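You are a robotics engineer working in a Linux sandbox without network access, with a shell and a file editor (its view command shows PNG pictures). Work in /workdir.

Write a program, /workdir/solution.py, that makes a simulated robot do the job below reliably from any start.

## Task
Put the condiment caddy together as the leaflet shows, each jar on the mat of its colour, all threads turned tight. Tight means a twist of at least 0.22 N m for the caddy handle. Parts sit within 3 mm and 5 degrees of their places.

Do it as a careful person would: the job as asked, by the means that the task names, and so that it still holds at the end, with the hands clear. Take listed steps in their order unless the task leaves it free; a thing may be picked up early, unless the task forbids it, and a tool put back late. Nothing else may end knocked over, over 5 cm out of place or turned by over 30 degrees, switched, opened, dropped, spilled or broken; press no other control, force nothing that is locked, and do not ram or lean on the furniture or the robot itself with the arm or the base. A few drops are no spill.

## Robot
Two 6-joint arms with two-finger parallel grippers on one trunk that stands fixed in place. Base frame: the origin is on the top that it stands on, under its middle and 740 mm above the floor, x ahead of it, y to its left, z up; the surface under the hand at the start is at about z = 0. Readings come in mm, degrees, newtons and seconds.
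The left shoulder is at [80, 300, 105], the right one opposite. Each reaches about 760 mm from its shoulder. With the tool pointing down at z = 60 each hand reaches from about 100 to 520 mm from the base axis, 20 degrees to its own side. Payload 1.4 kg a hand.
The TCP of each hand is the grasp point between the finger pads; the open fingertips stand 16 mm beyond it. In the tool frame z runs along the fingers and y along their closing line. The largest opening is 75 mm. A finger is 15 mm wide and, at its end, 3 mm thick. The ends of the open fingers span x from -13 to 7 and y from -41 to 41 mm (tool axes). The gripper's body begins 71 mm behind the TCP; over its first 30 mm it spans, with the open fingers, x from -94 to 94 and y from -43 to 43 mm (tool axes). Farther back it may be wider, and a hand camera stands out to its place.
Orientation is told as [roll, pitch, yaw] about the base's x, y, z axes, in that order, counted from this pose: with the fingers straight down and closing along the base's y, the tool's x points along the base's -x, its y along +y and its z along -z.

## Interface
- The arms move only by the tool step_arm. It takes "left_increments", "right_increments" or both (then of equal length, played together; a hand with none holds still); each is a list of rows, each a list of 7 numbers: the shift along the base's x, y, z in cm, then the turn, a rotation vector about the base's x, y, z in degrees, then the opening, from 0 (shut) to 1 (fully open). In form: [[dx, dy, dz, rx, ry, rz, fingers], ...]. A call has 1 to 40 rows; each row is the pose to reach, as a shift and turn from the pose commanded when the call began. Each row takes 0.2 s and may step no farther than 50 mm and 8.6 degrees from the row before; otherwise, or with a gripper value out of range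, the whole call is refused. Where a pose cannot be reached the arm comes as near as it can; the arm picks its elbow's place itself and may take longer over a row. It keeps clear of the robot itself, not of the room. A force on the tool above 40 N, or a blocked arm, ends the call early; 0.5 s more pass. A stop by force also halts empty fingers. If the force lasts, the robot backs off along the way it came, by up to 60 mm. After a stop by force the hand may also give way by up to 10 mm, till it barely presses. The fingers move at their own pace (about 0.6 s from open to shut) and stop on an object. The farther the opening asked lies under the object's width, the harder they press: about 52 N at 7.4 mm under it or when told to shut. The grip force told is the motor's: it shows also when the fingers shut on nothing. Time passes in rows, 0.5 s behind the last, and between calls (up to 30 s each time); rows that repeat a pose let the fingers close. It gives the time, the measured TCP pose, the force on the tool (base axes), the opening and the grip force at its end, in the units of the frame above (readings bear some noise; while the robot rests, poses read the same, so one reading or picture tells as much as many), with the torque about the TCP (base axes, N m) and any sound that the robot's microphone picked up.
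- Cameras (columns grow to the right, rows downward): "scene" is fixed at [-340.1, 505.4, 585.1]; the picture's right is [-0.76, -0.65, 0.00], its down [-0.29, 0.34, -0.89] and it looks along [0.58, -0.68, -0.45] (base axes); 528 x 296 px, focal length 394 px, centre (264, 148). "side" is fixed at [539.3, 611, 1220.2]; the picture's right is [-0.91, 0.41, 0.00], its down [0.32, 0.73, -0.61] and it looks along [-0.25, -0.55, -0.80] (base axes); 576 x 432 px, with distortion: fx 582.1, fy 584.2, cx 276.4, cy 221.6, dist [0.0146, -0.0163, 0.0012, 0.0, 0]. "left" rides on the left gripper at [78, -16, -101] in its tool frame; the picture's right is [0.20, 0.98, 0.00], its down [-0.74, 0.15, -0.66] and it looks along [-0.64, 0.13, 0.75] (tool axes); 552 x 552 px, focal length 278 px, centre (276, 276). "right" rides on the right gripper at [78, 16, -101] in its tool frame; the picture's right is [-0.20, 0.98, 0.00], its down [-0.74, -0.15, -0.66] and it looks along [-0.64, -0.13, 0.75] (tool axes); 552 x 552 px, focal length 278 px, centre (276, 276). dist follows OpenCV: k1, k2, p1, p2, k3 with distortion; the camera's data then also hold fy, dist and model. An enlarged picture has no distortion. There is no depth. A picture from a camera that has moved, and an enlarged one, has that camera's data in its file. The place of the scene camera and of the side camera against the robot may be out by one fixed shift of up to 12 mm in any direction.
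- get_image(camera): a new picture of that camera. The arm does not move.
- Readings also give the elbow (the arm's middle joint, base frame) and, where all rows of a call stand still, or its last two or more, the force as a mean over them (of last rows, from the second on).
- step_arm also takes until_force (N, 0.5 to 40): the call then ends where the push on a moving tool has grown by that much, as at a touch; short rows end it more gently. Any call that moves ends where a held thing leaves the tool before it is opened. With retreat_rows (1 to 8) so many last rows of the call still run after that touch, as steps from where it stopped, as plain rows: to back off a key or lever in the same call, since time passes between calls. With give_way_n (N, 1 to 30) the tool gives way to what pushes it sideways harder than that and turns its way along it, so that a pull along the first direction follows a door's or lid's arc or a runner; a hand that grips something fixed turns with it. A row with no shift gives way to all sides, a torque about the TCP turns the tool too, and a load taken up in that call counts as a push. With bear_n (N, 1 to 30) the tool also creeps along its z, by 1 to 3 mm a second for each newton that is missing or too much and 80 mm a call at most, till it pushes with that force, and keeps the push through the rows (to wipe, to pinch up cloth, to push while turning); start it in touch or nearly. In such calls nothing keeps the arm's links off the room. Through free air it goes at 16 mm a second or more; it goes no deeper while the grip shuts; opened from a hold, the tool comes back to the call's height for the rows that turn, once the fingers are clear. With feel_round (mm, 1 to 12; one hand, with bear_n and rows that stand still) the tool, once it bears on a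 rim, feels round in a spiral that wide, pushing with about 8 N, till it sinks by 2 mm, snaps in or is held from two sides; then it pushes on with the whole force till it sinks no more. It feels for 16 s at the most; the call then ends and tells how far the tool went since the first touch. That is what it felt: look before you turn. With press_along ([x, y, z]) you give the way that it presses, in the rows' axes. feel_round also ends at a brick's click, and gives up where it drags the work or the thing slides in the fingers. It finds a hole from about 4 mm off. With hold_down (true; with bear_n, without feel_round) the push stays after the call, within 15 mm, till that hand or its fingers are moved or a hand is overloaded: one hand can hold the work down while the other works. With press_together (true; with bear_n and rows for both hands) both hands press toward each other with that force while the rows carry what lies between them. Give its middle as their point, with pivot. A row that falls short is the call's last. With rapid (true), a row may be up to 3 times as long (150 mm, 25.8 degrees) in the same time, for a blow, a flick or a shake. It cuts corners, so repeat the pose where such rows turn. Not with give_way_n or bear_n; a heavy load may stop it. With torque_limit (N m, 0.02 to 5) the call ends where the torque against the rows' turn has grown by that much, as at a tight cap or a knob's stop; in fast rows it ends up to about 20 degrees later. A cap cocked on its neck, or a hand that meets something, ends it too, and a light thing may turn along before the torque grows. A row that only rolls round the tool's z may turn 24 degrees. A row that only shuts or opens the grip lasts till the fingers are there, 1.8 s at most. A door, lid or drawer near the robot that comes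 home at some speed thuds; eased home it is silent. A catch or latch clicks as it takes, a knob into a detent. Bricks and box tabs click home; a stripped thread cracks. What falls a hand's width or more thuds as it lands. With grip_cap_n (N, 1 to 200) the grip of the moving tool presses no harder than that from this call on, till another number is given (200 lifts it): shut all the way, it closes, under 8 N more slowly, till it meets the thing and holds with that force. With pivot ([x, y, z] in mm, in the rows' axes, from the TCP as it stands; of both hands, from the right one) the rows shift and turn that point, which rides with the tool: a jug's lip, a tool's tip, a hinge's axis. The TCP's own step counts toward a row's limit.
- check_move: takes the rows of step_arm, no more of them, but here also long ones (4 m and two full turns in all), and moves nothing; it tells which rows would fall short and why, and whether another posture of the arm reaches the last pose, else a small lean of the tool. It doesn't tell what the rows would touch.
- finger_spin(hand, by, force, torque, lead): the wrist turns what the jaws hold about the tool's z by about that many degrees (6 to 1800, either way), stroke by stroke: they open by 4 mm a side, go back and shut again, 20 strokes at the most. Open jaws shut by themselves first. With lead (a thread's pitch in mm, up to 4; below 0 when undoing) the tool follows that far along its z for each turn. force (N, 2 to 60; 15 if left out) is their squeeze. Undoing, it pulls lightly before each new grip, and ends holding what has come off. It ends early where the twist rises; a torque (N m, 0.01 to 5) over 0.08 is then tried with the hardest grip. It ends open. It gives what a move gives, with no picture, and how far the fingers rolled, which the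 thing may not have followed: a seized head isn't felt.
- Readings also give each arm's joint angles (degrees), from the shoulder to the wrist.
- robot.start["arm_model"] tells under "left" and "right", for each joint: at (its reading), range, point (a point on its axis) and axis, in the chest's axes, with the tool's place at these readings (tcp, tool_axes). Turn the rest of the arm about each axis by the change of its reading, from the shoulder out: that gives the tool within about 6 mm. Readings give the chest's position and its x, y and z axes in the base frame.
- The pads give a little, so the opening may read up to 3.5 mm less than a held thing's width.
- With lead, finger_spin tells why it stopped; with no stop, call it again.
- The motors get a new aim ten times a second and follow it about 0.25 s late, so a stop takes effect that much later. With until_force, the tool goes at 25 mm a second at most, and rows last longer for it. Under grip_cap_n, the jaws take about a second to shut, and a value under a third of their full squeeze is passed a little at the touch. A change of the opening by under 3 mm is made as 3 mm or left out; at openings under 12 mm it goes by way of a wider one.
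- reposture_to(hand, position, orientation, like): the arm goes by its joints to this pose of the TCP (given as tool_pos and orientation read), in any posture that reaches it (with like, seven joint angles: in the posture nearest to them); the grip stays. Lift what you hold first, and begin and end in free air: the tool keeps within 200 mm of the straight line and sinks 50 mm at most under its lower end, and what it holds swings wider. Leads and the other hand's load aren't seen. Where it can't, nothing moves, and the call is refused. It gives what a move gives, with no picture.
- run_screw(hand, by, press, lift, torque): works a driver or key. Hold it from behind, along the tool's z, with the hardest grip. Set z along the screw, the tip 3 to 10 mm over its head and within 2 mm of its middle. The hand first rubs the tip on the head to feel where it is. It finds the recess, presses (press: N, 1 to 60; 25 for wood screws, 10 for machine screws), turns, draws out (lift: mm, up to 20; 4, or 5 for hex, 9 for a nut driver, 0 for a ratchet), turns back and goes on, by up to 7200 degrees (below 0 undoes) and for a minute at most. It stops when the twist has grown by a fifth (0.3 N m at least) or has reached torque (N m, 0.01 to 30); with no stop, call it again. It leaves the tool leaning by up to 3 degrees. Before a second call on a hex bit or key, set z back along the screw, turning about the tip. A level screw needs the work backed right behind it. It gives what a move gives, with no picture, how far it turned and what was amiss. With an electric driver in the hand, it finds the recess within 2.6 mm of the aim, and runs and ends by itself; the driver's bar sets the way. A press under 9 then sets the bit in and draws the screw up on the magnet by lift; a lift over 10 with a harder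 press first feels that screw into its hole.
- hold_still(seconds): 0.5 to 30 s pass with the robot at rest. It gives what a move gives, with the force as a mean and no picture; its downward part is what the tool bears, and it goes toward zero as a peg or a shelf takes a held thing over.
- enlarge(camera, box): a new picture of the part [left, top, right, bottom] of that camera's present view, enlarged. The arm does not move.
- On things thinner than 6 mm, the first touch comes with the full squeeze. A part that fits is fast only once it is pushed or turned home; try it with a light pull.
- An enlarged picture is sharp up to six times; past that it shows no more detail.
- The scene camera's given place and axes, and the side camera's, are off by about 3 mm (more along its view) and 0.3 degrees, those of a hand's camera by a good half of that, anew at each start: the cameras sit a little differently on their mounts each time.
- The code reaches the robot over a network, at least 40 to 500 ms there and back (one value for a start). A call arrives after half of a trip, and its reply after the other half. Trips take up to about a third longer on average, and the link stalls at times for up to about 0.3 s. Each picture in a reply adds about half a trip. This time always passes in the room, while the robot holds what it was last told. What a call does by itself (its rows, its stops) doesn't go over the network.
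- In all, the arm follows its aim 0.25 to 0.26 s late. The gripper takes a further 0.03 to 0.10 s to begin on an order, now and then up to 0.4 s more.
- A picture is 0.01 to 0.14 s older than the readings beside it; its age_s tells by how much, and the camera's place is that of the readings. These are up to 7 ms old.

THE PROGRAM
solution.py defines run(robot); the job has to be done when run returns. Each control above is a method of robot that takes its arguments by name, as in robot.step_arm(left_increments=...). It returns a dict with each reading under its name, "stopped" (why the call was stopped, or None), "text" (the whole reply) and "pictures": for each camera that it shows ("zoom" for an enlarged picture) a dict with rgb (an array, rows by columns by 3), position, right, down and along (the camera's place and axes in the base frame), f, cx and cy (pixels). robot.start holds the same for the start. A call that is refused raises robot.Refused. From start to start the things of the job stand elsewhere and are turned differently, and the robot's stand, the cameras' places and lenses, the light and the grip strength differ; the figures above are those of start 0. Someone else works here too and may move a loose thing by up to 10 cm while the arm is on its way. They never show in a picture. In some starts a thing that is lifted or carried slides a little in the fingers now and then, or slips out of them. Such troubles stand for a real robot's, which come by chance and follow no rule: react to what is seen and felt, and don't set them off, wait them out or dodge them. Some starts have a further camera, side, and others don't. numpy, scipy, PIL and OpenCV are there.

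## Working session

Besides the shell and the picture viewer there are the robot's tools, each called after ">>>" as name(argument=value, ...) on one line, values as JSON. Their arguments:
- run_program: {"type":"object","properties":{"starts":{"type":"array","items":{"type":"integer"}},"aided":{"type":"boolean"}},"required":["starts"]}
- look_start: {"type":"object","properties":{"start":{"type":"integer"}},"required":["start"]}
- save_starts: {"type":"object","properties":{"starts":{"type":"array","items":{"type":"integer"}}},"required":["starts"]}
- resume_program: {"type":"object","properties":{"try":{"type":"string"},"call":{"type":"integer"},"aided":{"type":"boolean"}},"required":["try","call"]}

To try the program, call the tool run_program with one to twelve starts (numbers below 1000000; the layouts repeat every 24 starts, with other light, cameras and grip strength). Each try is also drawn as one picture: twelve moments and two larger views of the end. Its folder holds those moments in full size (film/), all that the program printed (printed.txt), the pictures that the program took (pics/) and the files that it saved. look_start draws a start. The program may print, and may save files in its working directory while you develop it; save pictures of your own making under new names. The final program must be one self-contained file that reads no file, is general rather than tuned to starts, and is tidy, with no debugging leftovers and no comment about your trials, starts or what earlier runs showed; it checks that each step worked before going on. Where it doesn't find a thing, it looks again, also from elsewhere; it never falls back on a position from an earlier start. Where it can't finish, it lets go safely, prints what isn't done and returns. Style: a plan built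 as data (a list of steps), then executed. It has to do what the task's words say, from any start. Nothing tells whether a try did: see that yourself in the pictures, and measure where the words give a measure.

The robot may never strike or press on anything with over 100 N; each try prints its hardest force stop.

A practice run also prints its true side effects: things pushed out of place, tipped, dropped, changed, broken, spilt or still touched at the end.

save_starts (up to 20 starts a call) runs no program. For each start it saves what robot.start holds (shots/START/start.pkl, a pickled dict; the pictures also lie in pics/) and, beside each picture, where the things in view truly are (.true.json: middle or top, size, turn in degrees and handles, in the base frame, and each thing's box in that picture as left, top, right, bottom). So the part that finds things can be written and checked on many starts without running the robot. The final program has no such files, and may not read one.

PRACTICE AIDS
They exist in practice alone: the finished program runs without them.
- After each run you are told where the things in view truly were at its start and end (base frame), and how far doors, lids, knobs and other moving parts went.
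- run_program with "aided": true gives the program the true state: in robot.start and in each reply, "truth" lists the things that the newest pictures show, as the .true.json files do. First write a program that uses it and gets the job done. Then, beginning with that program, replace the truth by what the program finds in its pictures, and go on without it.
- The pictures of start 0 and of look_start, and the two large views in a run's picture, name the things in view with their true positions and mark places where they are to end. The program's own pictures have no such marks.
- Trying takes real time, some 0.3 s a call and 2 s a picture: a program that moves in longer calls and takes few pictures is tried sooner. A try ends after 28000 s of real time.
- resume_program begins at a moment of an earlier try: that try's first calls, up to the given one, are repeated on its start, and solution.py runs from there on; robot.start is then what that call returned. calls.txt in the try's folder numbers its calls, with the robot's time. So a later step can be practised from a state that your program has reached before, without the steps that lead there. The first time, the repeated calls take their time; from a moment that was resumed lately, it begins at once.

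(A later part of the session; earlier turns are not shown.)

```bash
cd /workdir && cat src/e_survey.py src/f_planning.py
```

```text
# ---------------------------------------------------------------- calibration

def base_in(view, guess=None):
    """The base as a single picture shows it, or None.  Without a guess the whole picture is searched."""
    if guess is None:
        likeness, guess = sightings([view], BASE, BASE_TOP, [], 1)[0]
        if likeness < 0.42:
            return None
    frame = guess @ shift(0, 0, BASE_TOP)
    result = fit([view], Thing(BASE, guess), spread=ANYHOW, reaches=(12, 8, 5, 3, 2), frame=frame)
    shown = view.outline(Thing(BASE, result.pose)).share
    return result if result.quality > 0.6 and shown > 0.35 else None


def calibrate(arms, records):
    """Choose the arms' errors so that all pictures put the base in one place, and return that place.

    A record is a view, the base's top as its camera sees it, and the weights of that measurement.
    """
    count = len(ERROR_MEAN)

    def errors_of(arm, values):
        return ERROR_MEAN + ERROR_SPREAD * values[count * arms.index(arm):][:count]

    def misses(values):
        top = inverse(standing(*values[-3:-1], BASE_TOP, values[-1]))
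        seen = [weights @ as_six(top @ view.camera_with(errors_of(view.arm, values)) @ relative)
                for view, relative, weights in records]
        at_home = [step_between(forward(arm.side, HOME), true_tool(arm.side, errors_of(arm, values), HOME))[:3] / 4
                   for arm in arms]
        return np.r_[values[:-3], np.ravel(at_home), np.ravel([six / (1 + six @ six / 30) ** 0.25 for six in seen])]

    first = records[0][0].camera @ records[0][1]
    start = np.r_[np.ravel([(arm.errors - ERROR_MEAN) / ERROR_SPREAD for arm in arms]), first[:2, 3], heading(first[:, 0])]
    values = least_squares(misses, start, method="lm", ftol=1e-5).x
    for arm in arms:
        arm.errors = errors_of(arm, values)
    return standing(*values[-3:-1], 0, values[-1])


def base_record(view, result):
    scatter = np.linalg.inv(result.information) / 9 + np.diag([0.4, 0.4, 0.4, 0.1, 0.1, 0.1]) ** 2
    return (view, inverse(view.camera) @ result.pose @ shift(0, 0, BASE_TOP),
            np.linalg.inv(np.linalg.cholesky(scatter)))


# ---------------------------------------------------------------- finding the parts

def best_views(views, thing, others, count):
    """The pictures that show a thing best."""
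    corners = carried(thing.pose, np.concatenate([solid.corners[::5] for solid in thing.kind.solids]))
    worth = [view.shows(corners).mean() ** 2 / np.linalg.norm(view.local(corners.mean(0))) for view in views]
    ranked = [views[k] for k in np.argsort(worth)[::-1][:count + 2] if worth[k] > 0]
    return [view for view in ranked if len(view.outline(thing, others).points) >= 12][:count]


def in_hole(thing):
    return thing.kind is SPOON and lean(thing.pose) < 45


def leeway(thing):
    """By about how much a thing at rest may differ from the pose that it is thought to have."""
    return np.array([1, 1, 0.3, 1.5, 1.5, 0.3]) if in_hole(thing) else ON_TABLE


def overlapping(thing, others):
    """Whether a thing would stand where another one is."""
    def inside(a, b):
        points = np.concatenate([(solid.corners * 0.8 + solid.middle * 0.2)[::3] for solid in a.kind.solids]
                                + [[solid.middle for solid in a.kind.solids]])
        points = carried(inverse(b.pose) @ a.pose, points)
        return any(solid.distance(points).min() < -0.5 for solid in b.kind.solids)
    return any(inside(thing, other) or inside(other, thing) for other in others
               if not (in_hole(thing) and other.kind is RACK))


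def candidates(views, kind, known, count):
    """Where the pictures may show a kind of thing, best first, each place with a mark from 0 to 1."""
    guesses = [guess for level in kind.rests for guess in sightings(views, kind, level, known, count + 3)]
    guesses += [(0.8, rack.pose @ hole) for rack in known if rack.kind is RACK and kind is SPOON for hole in RACK_HOLES]
    found = []
    for likeness, pose in guesses:
        thing = Thing(kind, pose)
        chosen = best_views(views, thing, known, 4) if likeness > 0.3 and not overlapping(thing, known) else []
        if chosen:
            reaches = (40, 20, 10, 5, 3) if kind is LEAFLET else (6, 4, 3, 2)
            thing.pose = fit(chosen, thing, known, leeway(thing), reaches).pose
            marks = [fit([view], thing, known, np.minimum(leeway(thing), 2), (3, 2)).quality for view in chosen]
            found.append((likeness * sum(marks) / (len(marks) + 0.3) / 0.6, thing))
    return sorted(found, key=lambda pair: -pair[0])


# ---------------------------------------------------------------- keeping clear

FAR = 30.0
TIGHT = 1.0
ABOVE_PARTS = 85.0


@functools.lru_cache(None)
def skin(solid):
    """Points spread over a piece's surface."""
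    spacing = 5 if solid.radius < 30 else 10
    points = [solid.corners]
    for a, b, c in solid.corners[ConvexHull(solid.corners).simplices]:
        count = int(max(np.linalg.norm([b - a, c - a, c - b], axis=1)) / spacing * 1.5) + 1
        shares = np.array([(i, j) for i in range(count + 1) for j in range(count + 1 - i)]) / count
        points.append(a + shares @ [b - a, c - a])
    points = np.concatenate(points)
    return points[np.unique((points / spacing).round(), axis=0, return_index=True)[1]]


@functools.lru_cache(None)
def skin_of(solids):
    return np.concatenate([skin(solid) for solid in solids if not solid.flat])


def links(arm, q):
    """The shoulder, the elbow and the two wrist joints."""
    angles = np.radians([90, q[1], q[1] + q[2] - ELBOW_ZERO, q[1] + q[2] + q[3]])
    steps = np.c_[np.sin(angles), 0 * angles, np.cos(angles)] * [[SHOULDER_OUT], [UPPER_ARM], [FOREARM], [WRIST]]
    return carried(shift(arm_root(arm.side)) @ turn(Z, q[0]), np.cumsum(steps, axis=0))


class Space:
    """The room that an arm has among the things and the other arm, if that is given."""

    def __init__(self, arm, other, things):
        pieces = [piece for thing in (*things, Thing(TRUNK, np.eye(4))) for piece in thing.pieces() if not piece[1].flat]
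        if other:
            joints = links(other, other.q)
            pieces += [(np.eye(4), capsule(a, b, 45)) for a, b in zip(joints, joints[1:])]
            pieces += [(other.tool, solid) for solid in hand_solids(FULL_OPENING, other.side)]
        self.arm = arm
        self.pieces = [(inverse(pose), solid) for pose, solid in pieces]
        self.middles = np.array([carried(pose, solid.middle) for pose, solid in pieces])
        self.radii = np.array([solid.radius for _, solid in pieces])

    def distance(self, points, limit=FAR):
        """How near the points come to anything but the table; the limit at most."""
        middle = (points.min(0) + points.max(0)) / 2
        reach = np.linalg.norm(points - middle, axis=1).max()
        for k in np.flatnonzero(np.linalg.norm(self.middles - middle, axis=1) < self.radii + reach + limit):
            into, solid = self.pieces[k]
            local = carried(into, points)
            near = np.all(np.abs(local - solid.middle) < solid.half + max(limit, 0), axis=1)
            if near.any():
                limit = min(limit, solid.distance(local[near]).min())
        return limit

    def clearance(self, q, opening, load=None, hold=None):
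        """The narrowest gap that the arm leaves in a posture, and the height of its lowest point."""
        tool = self.arm.tool_at(q)
        solids = hand_solids(round(opening), self.arm.side)
        fingers, body = carried(tool, skin_of(solids[:-3])), carried(tool, skin_of(solids[-3:]))
        joints = links(self.arm, q)
        bones = np.concatenate([np.linspace(a, b, 8)[3:] for a, b in zip(joints, joints[1:])])
        gap = min(self.distance(fingers), self.distance(body, FAR + 3) - 3, self.distance(bones, FAR + 38) - 38)
        lowest = min(fingers[:, 2].min(), body[:, 2].min() - 3)
        if load:
            points = carried(tool @ hold, skin_of(tuple(load.solids)))
            gap, lowest = min(gap, self.distance(points)), min(lowest, points[:, 2].min())
        return gap, lowest


# ---------------------------------------------------------------- ways through the air

def polar(arm, T):
    """A tool pose as its bearing and distance from the arm's foot, its height, its yaw from that bearing, tilt and roll."""
    offset = T[:3, 3] - arm_root(arm.side)
    yaw, roll = heading(T[:3, 1]) - 90, math.degrees(math.asin(T[2, 1]))
    ahead, _, up = T[:3, 2] @ (turn(Z, yaw) @ turn(X, roll))[:3, :3]
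    return np.array([heading(offset), math.hypot(*offset[:2]), T[2, 3], wrapped(yaw - heading(offset)),
                     heading((-up, ahead)), roll])


def from_polar(arm, bearing, distance, height, yaw, tilt, roll=0.0):
    x, y, _ = arm_root(arm.side) + distance * turn(Z, bearing)[:3, 0]
    return standing(x, y, height, bearing + yaw) @ turn(X, roll) @ turn(Y, -tilt) @ FINGERS_DOWN


def ways(arm, goal, drawn_in, most_lean):
    """Lists of postures that lead to a goal posture: up, across (drawn in to a distance, if given) and down again."""
    @functools.lru_cache(None)
    def posture(*place):
        return arm.solve_leaning(from_polar(arm, *place), most_lean)

    def lifted(place, height):
        while height > place[2] and posture(*place[:2], height, *place[3:]) is None:
            height -= 10
        return *place[:2], max(height, place[2]), *place[3:]

    ends = [tuple(polar(arm, T)) for T in (arm.tool, arm.tool_at(goal))]
    tried = set()
    for height in (0, 130, 170, 210, 250, 290):
        vias = [lifted((end[0], drawn_in, 0, 0, end[4], 0), max(height, 130)) for end in ends] if drawn_in else []
        corners = (ends[0], lifted(ends[0], height), *vias, lifted(ends[1], height), ends[1])
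        if corners not in tried:
            tried.add(corners)
            places = [place for a, b in zip(corners, corners[1:])
                      for place in np.linspace(a, b, math.ceil(np.abs(np.subtract(b, a) / [5, 25, 20, 10, 10, 10]).max()) + 1)[1:]]
            postures = [posture(*place) for place in places[:-1]]
            if all(q is not None for q in postures):
                yield postures + [goal]


def route(space, goal):
    """The way to a posture that is shortest for the room that it leaves."""
    arm = space.arm
    load = arm.load and arm.load.kind
    gap_at = functools.partial(space.clearance, opening=max(arm.opening, arm.width), load=load, hold=arm.hold)
    at_ends = min(gap_at(arm.q)[0], gap_at(goal)[0])
    best, best_cost, best_gap = None, math.inf, -math.inf
    for drawn_in in (None, 330, 240, 170):
        if best_gap > min(15.0, at_ends - 1):
            break
        for postures in ways(arm, goal, drawn_in, 10 if load in JARS.values() else 30):
            cost, narrowest = 0.0, FAR
            for before, q in zip([arm.q] + postures, postures):
                gap, lowest = gap_at(q)
                move = step_between(forward(arm.side, before), forward(arm.side, q))
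                exposed = np.linalg.norm(move[:2]) + np.linalg.norm(move[3:]) * 2
                risk = 150 / max(gap, 1) - 150 / FAR + 0.06 * max(ABOVE_PARTS - lowest, 0)
                cost += abs(move[2]) * (0.6 + 0.1 * risk) + exposed * (1 + risk)
                narrowest = min(narrowest, gap)
                if gap < min(4.0, at_ends - 0.5) or lowest < TIGHT or np.abs(q - before).max() > 45 or cost > best_cost:
                    break
            else:
                best, best_cost, best_gap = postures, cost, narrowest
    if best is None:
        raise Trouble(f"the {arm.name} arm finds no clear way")
    return best


# ---------------------------------------------------------------- choosing a grasp

SPARE_OPENING = 13.0
TAKE_RISE = 28.0


@dataclass
class Seat:
    """A place for a thing, given on a support (None: on the table).  Going in, it passes rims at these heights."""
    support: Thing
    local: np.ndarray
    rims: tuple = (0,)
    spin: int = ROUND

    @property
    def pose(self):
        return self.support.pose @ self.local if self.support else self.local

    def turned(self):
        return [replace(self, local=self.local @ T) for T in turned(360, self.spin)]


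@dataclass
class Carry:
    """An arm's way to bring a thing, which lies at `take`, to a seat.  `hold` is its pose in the tool's frame."""
    cost: float
    arm: Arm = None
    thing: Thing = None
    hold: np.ndarray = None
    take: np.ndarray = None
    seat: Seat = None


def gripping(height, yaw, tilt):
    """How the tool grips an upright thing at the origin, with its fingertips down at a height."""
    tool = tool_pose(height * Z, yaw, tilt) @ shift(0, 0, -8)
    return raised(tool, height - carried(tool, [(7, 0, 16), (-5, 0, 16)])[:, 2].min())


def grasps(thing, tilts):
    """The ways to hold a thing, each with the poses that the thing can be said to have."""
    kind, pose = thing.kind, thing.pose
    if lean(pose) < 45:
        for tilt, yaw in itertools.product(tilts, kind.faces):
            yield inverse(gripping(kind.grip, yaw, tilt)), [pose @ T for T in turned(360, kind.spin)]
        return
    for pose in [pose] + [pose @ shift(0, 0, 44) @ turn(X, 180)] * (kind is PILLAR):
        point = carried(pose, (kind.grip + 12) * Z)
        for roll in (0,) if kind is SPOON else (0, 12, -12, 22, -22):
            dip = ((kind.width + SPARE_OPENING) / 2 + 3) * math.sin(math.radians(abs(roll)))
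            depth = min(point[2] - 2 - dip, 13)
            for tilt, yaw in itertools.product(range(-35, 56, 5), (0, 180)) if depth > 2.5 else []:
                tool = shift(point) @ gripping(-depth, heading(pose[:3, 2]) + yaw, tilt)
                tool = shift(point) @ turn(pose[:3, 2], roll) @ shift(-point) @ tool
                yield inverse(tool) @ pose, [pose]


def awkwardness(space, tool, rise):
    """The cost of coming down on a tool pose from `rise` higher, obstacles aside, and the postures that it takes."""
    arm = space.arm
    postures = []
    for solve, height in ((arm.solve, 0), (arm.solve, rise), (arm.solve_leaning, rise + 30)):
        postures.append(solve(raised(tool, height)))
        if postures[-1] is None:
            return math.inf, []
    yaw, tilt, roll = np.abs(polar(arm, tool)[3:])
    margin = min(map(slack, postures[:2]))
    failed = sum(np.linalg.norm(step_between(tool, each)) < 25 for each in arm.failures)
    stretch = max(60 - postures[0][2], 0) / 8
    return yaw / 60 + (tilt / 25) ** 2 + roll / 12 + stretch + max(5 - margin, 0) + 3 * failed, postures


def best_stance(space, tools, opening, rise, bound=math.inf):
    """The cost and the number of the easiest of some tool poses; the cost is infinite if none stays under a bound."""
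    best = (math.inf, 0)
    for (cost, postures), number in sorted(zip((awkwardness(space, tool, rise) for tool in tools), itertools.count()),
                                           key=lambda entry: entry[0][0]):
        if cost >= bound:
            break
        gaps, heights = zip(*(space.clearance(q, opening) for q in postures))
        if min(gaps + heights) >= TIGHT and cost + 20 / min(gaps) - 20 / FAR < bound:
            bound = cost + 20 / min(gaps) - 20 / FAR
            best = (bound, number)
    return best


def best_seating(space, kind, hold, seat, bound=math.inf):
    """The cost of putting a held thing on a seat, and that seat turned the easiest way."""
    seats = seat.turned()
    cost, number = best_stance(space, [each.pose @ inverse(hold) for each in seats], kind.width + SPARE_OPENING,
                               seat.rims[0] + 8, bound)
    return cost, seats[number]


def best_carry(space, thing, seat, tilts, bound=math.inf):
    """An arm's easiest way to bring a thing to a seat; its cost is infinite if none stays under a bound."""
    best = Carry(math.inf)
    for hold, poses in grasps(thing, tilts):
        cost, number = best_stance(space, [pose @ inverse(hold) for pose in poses], thing.kind.width + SPARE_OPENING,
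                                   TAKE_RISE, bound)
        if cost < bound:
            more, turned_seat = best_seating(space, thing.kind, hold, seat, bound - cost)
            if cost + more < bound:
                bound = cost + more
                best = Carry(bound, space.arm, thing, hold, poses[number], turned_seat)
    return best
```

```bash
cd /workdir && cat src/g_bench.py
```

```text
# ---------------------------------------------------------------- knowing where everything is

SURVEY = [(-65, 1), (-30, 1), (5, 1), (40, 1), (75, 1), (60, -1), (25, -1), (-10, -1), (-45, -1), (-75, -1)]
SURVEY_SHIFTS = (12, -12, 0)
ALL_ROUND = [(150, 0, 15), (135, 60, 10), (125, 105, 0), (170, 0, 40), (135, -60, 10), (125, -105, 0)]
CLOSE = [(150, 35, 15), (150, -35, 15)]
WIDE = [(200, 55, 20), (220, 0, 20), (200, -55, 20)]
STOCK = {LEAFLET: 1, PLATE: 1, RACK: 1, SPOON: 4, HANDLE: 1, LID: 4, **dict.fromkeys(JARS.values(), 1), PILLAR: 4}
POSSIBLE, SEEN, CERTAIN = 0.25, 0.35, 0.65
IN_HAND = np.array([0.8, 0.6, 3, 0.7, 3, 3])
STEADY = np.array([0.1, 0.6, 0.1, 0.7, 0.08, 3])


def parked(arm):
    return np.array([70.0 * arm.side, 0, 75, 84, 0, 0])


class Bench:
    """The two arms and the things on the table.  `caddy` lists the base and the parts that are on it."""

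    def __init__(self, robot):
        self.arms = [Arm(robot, name) for name in SIDES]
        self.things = []
        self.caddy = []

    def other(self, arm):
        return self.arms[1 - self.arms.index(arm)]

    def others(self, thing):
        return [each for each in self.things if each is not thing]

    def loose(self):
        held = [arm.load for arm in self.arms]
        return [thing for thing in self.things if thing not in self.caddy + held and thing.kind is not LEAFLET]

    def missing(self, kind):
        return STOCK[kind] - sum(thing.kind is kind for thing in self.things)

    def go(self, arm, posture):
        if posture is None:
            raise Trouble(f"the {arm.name} arm cannot reach its goal")
        arm.sweep(route(Space(arm, self.other(arm), self.others(arm.load)), posture), 30 if arm.load else 45)

    def park(self, arm):
        if np.abs(arm.q - parked(arm)).max() > 3:
            self.go(arm, parked(arm))

    # ------------------------------------------------------------ taking pictures

    def survey(self, shift_by=0):
        """Pictures of the whole table from high above it."""
        views = []
        for arm in self.arms:
            self.park(self.other(arm))
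            arm.opening = 0
            postures = [np.array([swing + shift_by, 5, 75, 84, 25 * way, -100.0 * way]) * [arm.side, 1, 1, 1, arm.side, arm.side]
                        for swing, way in SURVEY]
            self.go(arm, postures[0])
            views.append(arm.look())
            for posture in postures[1:]:
                arm.sweep([posture], 45)
                views.append(arm.look())
        return views

    def glances(self, place, stances, arm=None):
        """Pictures of a place from above it, or from as near as the hand comes, at some heights, yaws and tilts."""
        arm = arm or self.arms[int(place[1, 3] < 0)]
        self.park(self.other(arm))
        arm.opening = 0
        space = Space(arm, self.other(arm), self.things)
        bearing, distance = polar(arm, place)[:2]
        views = []
        for stance in stances:
            for nearer in (0, 40, -40, 80, -80, 120, 160, 200, 240, 280):
                posture = arm.solve_leaning(from_polar(arm, bearing, distance - nearer, *stance), 10)
                if posture is not None and space.clearance(posture, 0)[0] > 20:
                    self.go(arm, posture)
                    views.append(arm.look())
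                    break
        return views

    # ------------------------------------------------------------ finding things

    def get_bearings(self):
        """Find the base, calibrate both arms on it and take stock."""
        for arm in self.arms:
            arm.opening = 0
            arm.rise(120)
            arm.sweep([parked(arm)])
        views, records = [], []
        for shift_by in SURVEY_SHIFTS[::-1]:
            views = self.survey(shift_by)
            records += [base_record(view, found) for view in views for found in [base_in(view)] if found]
            if len(records) >= 2:
                break
        else:
            raise Trouble("the base is nowhere to be seen")
        base = Thing(BASE, calibrate(self.arms, records))
        self.things, self.caddy = [base], [base]
        self.take_stock(views, [LEAFLET, PLATE, RACK, SPOON])
        for arm in self.arms[::-1]:
            close = self.glances(base.pose, ALL_ROUND, arm)
            records += [base_record(view, found) for view in close for found in [base_in(view, base.pose)] if found]
            views += close
        base.pose = calibrate(self.arms, records)
        self.take_stock(views)
        if any(map(self.missing, STOCK)):
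            self.take_stock(self.survey(SURVEY_SHIFTS[1]))

    def shown(self, views, thing):
        """How well the pictures show a thing near its pose, which they correct; None if it is out of their sight."""
        others = self.others(thing)
        chosen = best_views(views, thing, others, 3)
        if not chosen:
            return None
        result = fit(chosen, thing, others, leeway(thing))
        quality = max(fit([view], Thing(thing.kind, result.pose), others, np.minimum(leeway(thing), 2), (3, 2)).quality
                      for view in chosen)
        if quality > SEEN:
            thing.pose = result.pose
        return quality

    def take_stock(self, views, kinds=STOCK):
        """Forget the things that have gone from their places, and look for those that are missing."""
        for view in views:
            view.camera = view.camera_with(view.arm.errors)
        for thing in self.loose():
            quality = self.shown(views, thing)
            if quality is not None and quality < POSSIBLE:
                self.things.remove(thing)
        for kind in filter(self.missing, kinds):
            for mark, thing in candidates(views, kind, self.things, self.missing(kind)):
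                if self.missing(kind) and mark > POSSIBLE and not overlapping(thing, self.things):
                    self.things.append(thing)
                    if mark < CERTAIN and kind is not LEAFLET and not self.confirmed(thing):
                        self.things.remove(thing)

    def confirmed(self, thing):
        return (self.shown(self.glances(thing.pose, CLOSE), thing) or 0) > SEEN + 0.1

    def search(self, place, shift_by):
        """Look round a place for what has moved, and over the whole table if something is still missing."""
        self.take_stock(self.glances(place, WIDE))
        if any(map(self.missing, STOCK)):
            self.take_stock(self.survey(shift_by))

    # ------------------------------------------------------------ keeping track of them

    def refresh(self, view, thing, span=10):
        """Correct a thing's pose by a picture."""
        spans = dict.fromkeys(("roll", "pitch") if in_hole(thing) else ("x", "y"), range(-span, span + 1))
        result = refit(view, thing, self.others(thing), leeway(thing), shift(thing.pose[:3, 3]), [spans])
        if result.quality < SEEN:
            raise Trouble(f"the {thing.kind.name} is not where it was")
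        thing.pose = result.pose

    def refresh_support(self, view, support):
        """Correct the pose of the caddy or the rack, with all that stands in it."""
        if support in self.caddy:
            group = self.caddy
            guide = next((thing for thing in group if thing.kind is PLATE), support)
        else:
            group = [support, *filter(in_hole, self.loose())]
            guide = support
        before = guide.pose
        self.refresh(view, guide)
        for thing in group:
            if thing is not guide:
                thing.pose = guide.pose @ inverse(before) @ thing.pose

    def locate(self, view, thing, span=10):
        """Correct a loose thing's pose; first that of the rack, if it stands in it."""
        for rack in self.things:
            if rack.kind is RACK and in_hole(thing):
                self.refresh_support(view, rack)
        self.refresh(view, thing, span)

    def refresh_hold(self, view):
        """See whether the thing in the hand has slid or swung."""
        arm = view.arm
        tool = arm.tool
        frame = standing(*tool[:3, 3], heading(tool[:3, 1]) - 90)
        swings = np.arange(-15, 15.1, 1.5)
        scans = [dict(x=(-3, 0, 3), z=range(-15, 6), pitch=swings)]
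        if arm.load.kind is PLATE:
            scans = [dict(z=range(-12, 4, 3), pitch=swings[7:14], yaw=swings), *scans]
        others = self.others(arm.load)
        steady = fit([view], arm.load, others, STEADY, (3, 2), frame)
        moved = refit(view, arm.load, others, IN_HAND, frame, scans)
        result = moved if moved.quality > steady.quality + 0.08 else steady
        if result.quality > POSSIBLE:
            arm.hold, arm.load.pose = inverse(tool) @ result.pose, result.pose
```

```bash
cd /workdir && cat src/h_job.py
```

```text
# ---------------------------------------------------------------- the work

ANY_TILT = (0, 10, 20, 30, 40)
EASY, DETOUR = 7.0, 3.0
PRESS, SHORT = 3.0, 3.5
TRIES = 8
TIGHTENING, THREAD = 0.55, 4.5
WOBBLES = [(0, 0, 0), (-2.5, 0, 1.5), (2.5, 0, -1.5), (-5, 0, 0), (5, 0, 0), (0, 2.5, 0), (0, -2.5, 0)]


@dataclass
class Step:
    """Put a part on its seat on the base.  Going in, it passes rims at these heights above the seat."""
    text: str
    kind: Kind
    seat: np.ndarray
    rims: tuple
    tilts: tuple = ANY_TILT
    then: object = None


class Crank:
    """A hand's strokes round the upright axis of a seat.  Angles count from where the hand was at first."""

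    def __init__(self, space, seat):
        self.arm = arm = space.arm
        self.origin, self.centre = arm.tool, seat.pose[:3, 3]
        self.opening = arm.load.kind.width + SPARE_OPENING + 5

        def free(angle):
            q = arm.solve(self.tool_at(angle, self.origin[2, 3]), 3)
            return q is not None and space.clearance(q, self.opening)[0] > 3

        self.low, self.high = ([0, *itertools.takewhile(free, range(step, 25 * step, step))][-1] for step in (-5, 5))

    @property
    def angle(self):
        return wrapped(heading(self.arm.tool[:3, 1]) - heading(self.origin[:3, 1]))

    def tool_at(self, angle, height):
        return shift(self.centre) @ turn(Z, angle) @ shift(-self.centre) @ raised(self.origin, height - self.origin[2, 3])

    def swing(self, angle, height=None, **options):
        height = self.arm.tool[2, 3] if height is None else height
        postures = [self.arm.solve(self.tool_at(each, height), 0) for each in np.linspace(self.angle, angle, 9)[1:]]
        if any(q is None for q in postures):
            raise Trouble(f"the {self.arm.name} arm cannot make its stroke")
        return self.arm.sweep(postures, **options)

    def regrip(self, angle, lower=0.0):
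        """Let go, swing to an angle and take hold again."""
        arm, height = self.arm, self.origin[2, 3] - lower
        thing, arm.load = arm.load, None
        arm.grip(self.opening)
        self.swing(angle, height)
        arm.settle(self.tool_at(angle, height), 2.0)
        arm.grip(0)
        arm.load, arm.hold = thing, inverse(arm.tool) @ thing.pose


class Job(Bench):

    def __init__(self, robot):
        super().__init__(robot)
        self.carry = None

    # ------------------------------------------------------------ choosing

    def easiest(self, things, seat, tilts, bound=math.inf, stand_in=None):
        """The easiest way to bring one of some things to a seat."""
        best = Carry(math.inf)
        for thing, arm in itertools.product(things, self.arms):
            space = Space(arm, None, self.others(stand_in or thing))
            carry = best_carry(space, thing, seat, tilts, min(bound, best.cost))
            best = carry if carry.cost < best.cost else best
        return best

    def clearings(self, thing, radius, near):
        """Free places on the table, the handiest first."""
        space = Space(self.arms[0], None, self.others(thing))
        rated, chosen = [], []
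        for place in itertools.product(range(150, 421, 30), range(-360, 361, 30)):
            room = space.distance(np.array([(*place, 5.0), (*place, 60)]), radius + 90) - radius
            if room > 20:
                rated.append((math.dist(place, near) + 6000 / room, place))
        for _, place in sorted(rated):
            if len(chosen) < 8 and all(math.dist(place, each) > 80 for each in chosen):
                chosen.append(place)
        return chosen

    def spots(self, thing, near):
        """Free seats where a thing can stand for a while."""
        if thing.kind is not SPOON:
            return [Seat(None, shift(x, y, 0)) for x, y in self.clearings(thing, 135 if thing.kind is PLATE else 25, near)]
        others = self.others(thing)
        seats = [Seat(rack, hole, (RACK_TOP - hole[2, 3],)) for rack in others if rack.kind is RACK for hole in RACK_HOLES]
        return [seat for seat in seats if all(apart(seat.pose, other.pose) > 15 for other in filter(in_hole, others))]

    def rearranging(self, thing):
        """A carry that lays a thing down where there is room to stand it up."""
        best = Carry(math.inf)
        middle = carried(thing.pose, thing.kind.grip / 2 * Z)
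        for (x, y), yaw in itertools.product(self.clearings(thing, 60, (300, middle[1] / 2))[:3], range(0, 360, 45)):
            laid = standing(x, y, 0, yaw) @ shift(-middle[0], -middle[1], 0) @ thing.pose
            carry = self.easiest([thing], Seat(None, laid), ANY_TILT, best.cost)
            best = carry if carry.arm else best
        return best

    def choose(self, step, seat):
        """The next carry for a step: to the seat itself, or to a spot from where that is easier."""
        things = [thing for thing in self.loose() if thing.kind is step.kind]
        if not things:
            raise Trouble(f"no {step.kind.name} is seen")
        best = self.easiest([thing for thing in things if lean(thing.pose) < 45 or step.tilts is ANY_TILT], seat, step.tilts)
        bound = best.cost - DETOUR
        for thing in things if best.cost > EASY else []:
            for spot in self.spots(thing, (thing.pose[:2, 3] + seat.pose[:2, 3]) / 2):
                carry = self.easiest([thing], spot, ANY_TILT, bound)
                if carry.arm:
                    onward = self.easiest([Thing(step.kind, carry.seat.pose)], seat, step.tilts, bound - carry.cost, thing)
                    if onward.arm:
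                        best, bound = carry, carry.cost + onward.cost
        for thing in things:
            if not best.arm and lean(thing.pose) > 45:
                best = self.rearranging(thing)
        if not best.arm:
            raise Trouble(f"no hand can bring a {step.kind.name} to its place")
        return best

    # ------------------------------------------------------------ handling

    def take(self, carry):
        arm, thing = carry.arm, carry.thing
        thing.pose = carry.take

        def grasp(height=0.0):
            return raised(thing.pose @ inverse(carry.hold), height)

        self.park(self.other(arm))
        arm.opening = thing.kind.width + SPARE_OPENING
        self.go(arm, arm.solve_leaning(grasp(TAKE_RISE + 30)))
        self.locate(arm.look(), thing)
        arm.glide([grasp(TAKE_RISE + 15), grasp(TAKE_RISE)])
        if arm.lower(grasp()) > SHORT + 1:
            raise Trouble(f"the fingers do not get round the {thing.kind.name}")
        self.locate(arm.look(), thing, 4)
        arm.settle(grasp(), 1.5)
        self.close_on(arm, thing)
        arm.slide(raised(arm.tool, TAKE_RISE), 8)
        self.refresh_hold(arm.look())

    def close_on(self, arm, thing):
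        arm.grip(0)
        if abs(arm.width + 1 - thing.kind.width) > 4:
            arm.grip(thing.kind.width + SPARE_OPENING)
            raise Trouble(f"the grip on the {thing.kind.name} failed")
        arm.load, arm.hold = thing, inverse(arm.tool) @ thing.pose
        arm.hold[1, 3] -= carried(arm.hold, (thing.kind.grip + 8) * Z)[1]

    def aim(self, arm, seat):
        view = arm.look()
        self.refresh_hold(view)
        if seat.support:
            self.refresh_support(view, seat.support)
        if arm.width < arm.load.kind.width - 6:
            raise Trouble(f"the {arm.load.kind.name} has slipped out of the hand")

    def put(self, arm, seat):
        """Bring the thing in the hand down on a seat.  Where it lands on a rim, try again a little to the side."""
        thing, rim, wobble = arm.load, seat.rims[0], WOBBLES[0]

        def goal(height):
            tool = raised(seat.pose @ inverse(arm.hold), height)
            aside = turn(Z, heading(tool[:3, 1]) - 90)[:3, :2] @ wobble[:2]
            return stepped(tool, np.r_[aside, 0, 0, wobble[2]])

        self.go(arm, arm.solve_leaning(goal(rim + 24)))
        self.aim(arm, seat)
        for wobble in WOBBLES:
            arm.slide(goal(rim + 8), 6)
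            arm.settle(goal(rim + 8), 2.5)
            self.aim(arm, seat)
            arm.slide(goal(rim + 3), 6)
            arm.settle(goal(rim + 3), 1.0)
            stages = [each - 6 for each in seat.rims if 12 < each <= rim] + [0]
            if all(arm.lower(goal(stage), PRESS) < SHORT for stage in stages):
                return
            height = thing.pose[2, 3] - seat.pose[2, 3]
            rim = min((each for each in seat.rims if each > height - 8), default=seat.rims[0])
        raise Trouble(f"the {thing.kind.name} does not go in")

    def let_go(self, arm, seat):
        thing, arm.load = arm.load, None
        thing.pose = seat.pose
        arm.grip(thing.kind.width + SPARE_OPENING)
        arm.rise(60)

    # ------------------------------------------------------------ turning a part on its seat

    def twist(self, arm, seat):
        """Turn a spoon until it faces the same way as the base; its bowl can be gripped anew every quarter turn."""
        spoon, crank = arm.load, Crank(Space(arm, self.other(arm), self.others(arm.load)), seat)

        def amiss():
            return wrapped(heading(seat.support.pose[:3, 0]) - heading(spoon.pose[:3, 0]))

        for _ in range(5):
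            if crank.low <= crank.angle + amiss() <= crank.high or crank.high - crank.low < 90:
                break
            way = math.copysign(1, amiss())
            crank.swing(crank.high if way > 0 else crank.low)
            crank.regrip(crank.angle - 90 * way)
        for _ in range(2):
            if abs(amiss()) > 1.5:
                crank.swing(np.clip(crank.angle + amiss(), crank.low, crank.high))
        return replace(seat, local=standing(*seat.local[:3, 3], -amiss()))

    def screw(self, arm, seat):
        """Start the handle's thread, try it with a pull, and turn it until two strokes in a row end at the torque."""
        crank = Crank(Space(arm, self.other(arm), self.others(arm.load)), seat)
        if crank.high - crank.low < 40:
            raise Trouble("the hand has no room to turn the handle")
        for _ in range(3):
            arm.slide(crank.tool_at(crank.angle, crank.origin[2, 3] - 5), 3)
            crank.swing(crank.low)
            height = arm.tool[2, 3]
            arm.slide(raised(arm.tool, 12), 4)
            if arm.tool[2, 3] < height + 3:
                break
            crank.swing(crank.high)
        else:
            raise Trouble("the handle's thread does not catch")
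        stops = 0
        for _ in range(7 * 360 // (crank.high - crank.low)):
            crank.regrip(crank.high, 3)
            if arm.width < HANDLE.width - 6:
                raise Trouble("the grip on the handle failed")
            stops = stops + 1 if crank.swing(crank.low, torque_limit=TIGHTENING) else 0
            if stops == 2:
                return replace(seat, local=raised(seat.local, -THREAD))
        raise Trouble("the handle does not get tight")

    # ------------------------------------------------------------ one step of the plan

    def attempt(self, step, seat):
        """Carry a part to its seat or nearer to it.  Returns whether the step is done."""
        self.carry = carry = self.choose(step, seat)
        arm, thing, reached = carry.arm, carry.thing, carry.seat
        self.take(carry)
        self.put(arm, reached)
        home = reached.support is seat.support
        if home and step.then:
            reached = step.then(self, arm, reached)
        self.let_go(arm, reached)
        view = arm.look()
        if home and thing.kind is PLATE:
            self.refresh(view, thing, 4)
        elif reached.support:
            self.refresh_support(view, reached.support)
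        self.refresh(view, thing, 4)
        if home:
            if apart(thing.pose, reached.pose) > 4:
                raise Trouble(f"the {thing.kind.name} is off its seat")
            self.caddy.append(thing)
        return home

    def unload(self, arm):
        """Set down what is in the hand: where it came from, on a free spot, or else just as it hangs."""
        thing = arm.load
        space, here = Space(arm, None, self.others(thing)), thing.pose[:2, 3]
        lowest = carried(thing.pose, skin_of(tuple(thing.kind.solids)))[:, 2].min()
        seats = [Seat(None, self.carry.take)] * (self.carry.take[2, 3] < 5) + self.spots(thing, here)
        seats += [Seat(None, shift(*(place - here), -lowest) @ thing.pose) for place in self.clearings(thing, 60, here)]
        for seat in seats:
            cost, seat = best_seating(space, thing.kind, arm.hold, seat)
            if arm.load and cost < math.inf:
                try:
                    self.put(arm, seat)
                    self.let_go(arm, seat)
                except Trouble:
                    self.back_off(arm)

    def back_off(self, arm):
        """Get clear of whatever the hand has met, and notice if it has lost its load."""
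        arm.rise(40)
        if arm.load and arm.width < arm.load.kind.width - 6:
            self.things.remove(arm.load)
            arm.load = None

    def recover(self, number):
        """After a failed attempt: empty the hand, mark the poses that were tried, and find out how things stand."""
        carry, self.carry = self.carry, None
        if carry is None:
            return self.take_stock(self.survey(SURVEY_SHIFTS[number % len(SURVEY_SHIFTS)]))
        arm, place = carry.arm, carry.thing.pose
        arm.failures += [pose @ inverse(carry.hold) for pose in (carry.take, carry.seat.pose)]
        self.back_off(arm)
        if arm.load:
            self.carry = carry
            self.unload(arm)
            self.carry = None
        self.search(place, SURVEY_SHIFTS[number % len(SURVEY_SHIFTS)])

    def do(self, step):
        seat = Seat(self.caddy[0], step.seat, step.rims, ROUND if step.kind is SPOON else step.kind.spin)
        for arm in self.arms:
            arm.failures = []
        for number in range(TRIES):
            self.carry = None
            try:
                if self.attempt(step, seat):
                    return
            except Trouble as trouble:
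                print(f"{step.text}: {trouble}; looking again")
                self.recover(number)
        raise Trouble("it has been tried too often")


PLAN = [
    *[Step(f"pillar {n}", PILLAR, shift(x, y, BASE_TOP - 9), (9,)) for n, (x, y) in enumerate(SIDE_SOCKETS, 1)],
    Step("ring plate", PLATE, shift(0, 0, PLATE_SEAT), (ROD_TOP - PLATE_SEAT, 9)),
    *[Step(f"{name} jar", JARS[name], shift(x, y, BASE_TOP), (33,)) for name, ((x, y), _) in MATS.items()],
    *[Step(f"lid on the {name} jar", LID, shift(x, y, BASE_TOP + 63.5), (6.5,)) for name, ((x, y), _) in MATS.items()],
    *[Step(f"spoon {n}", SPOON, shift(x, y, BASE_TOP - 10), (43, 10), then=Job.twist)
      for n, (x, y) in enumerate(CORNER_SOCKETS, 1)],
    Step("handle", HANDLE, shift(0, 0, ROD_TOP - 8.5), (8.5,), (30,), Job.screw),
]


def run(robot):
    job, left = Job(robot), list(PLAN)
    try:
        job.get_bearings()
        while left:
            job.do(left[0])
            left.pop(0)
        print("The caddy is put together.")
    except Trouble as trouble:
        print(f"Giving up: {trouble}.  Not done: " + ", ".join(step.text for step in left))
    for arm in job.arms:
        job.park(arm)
```

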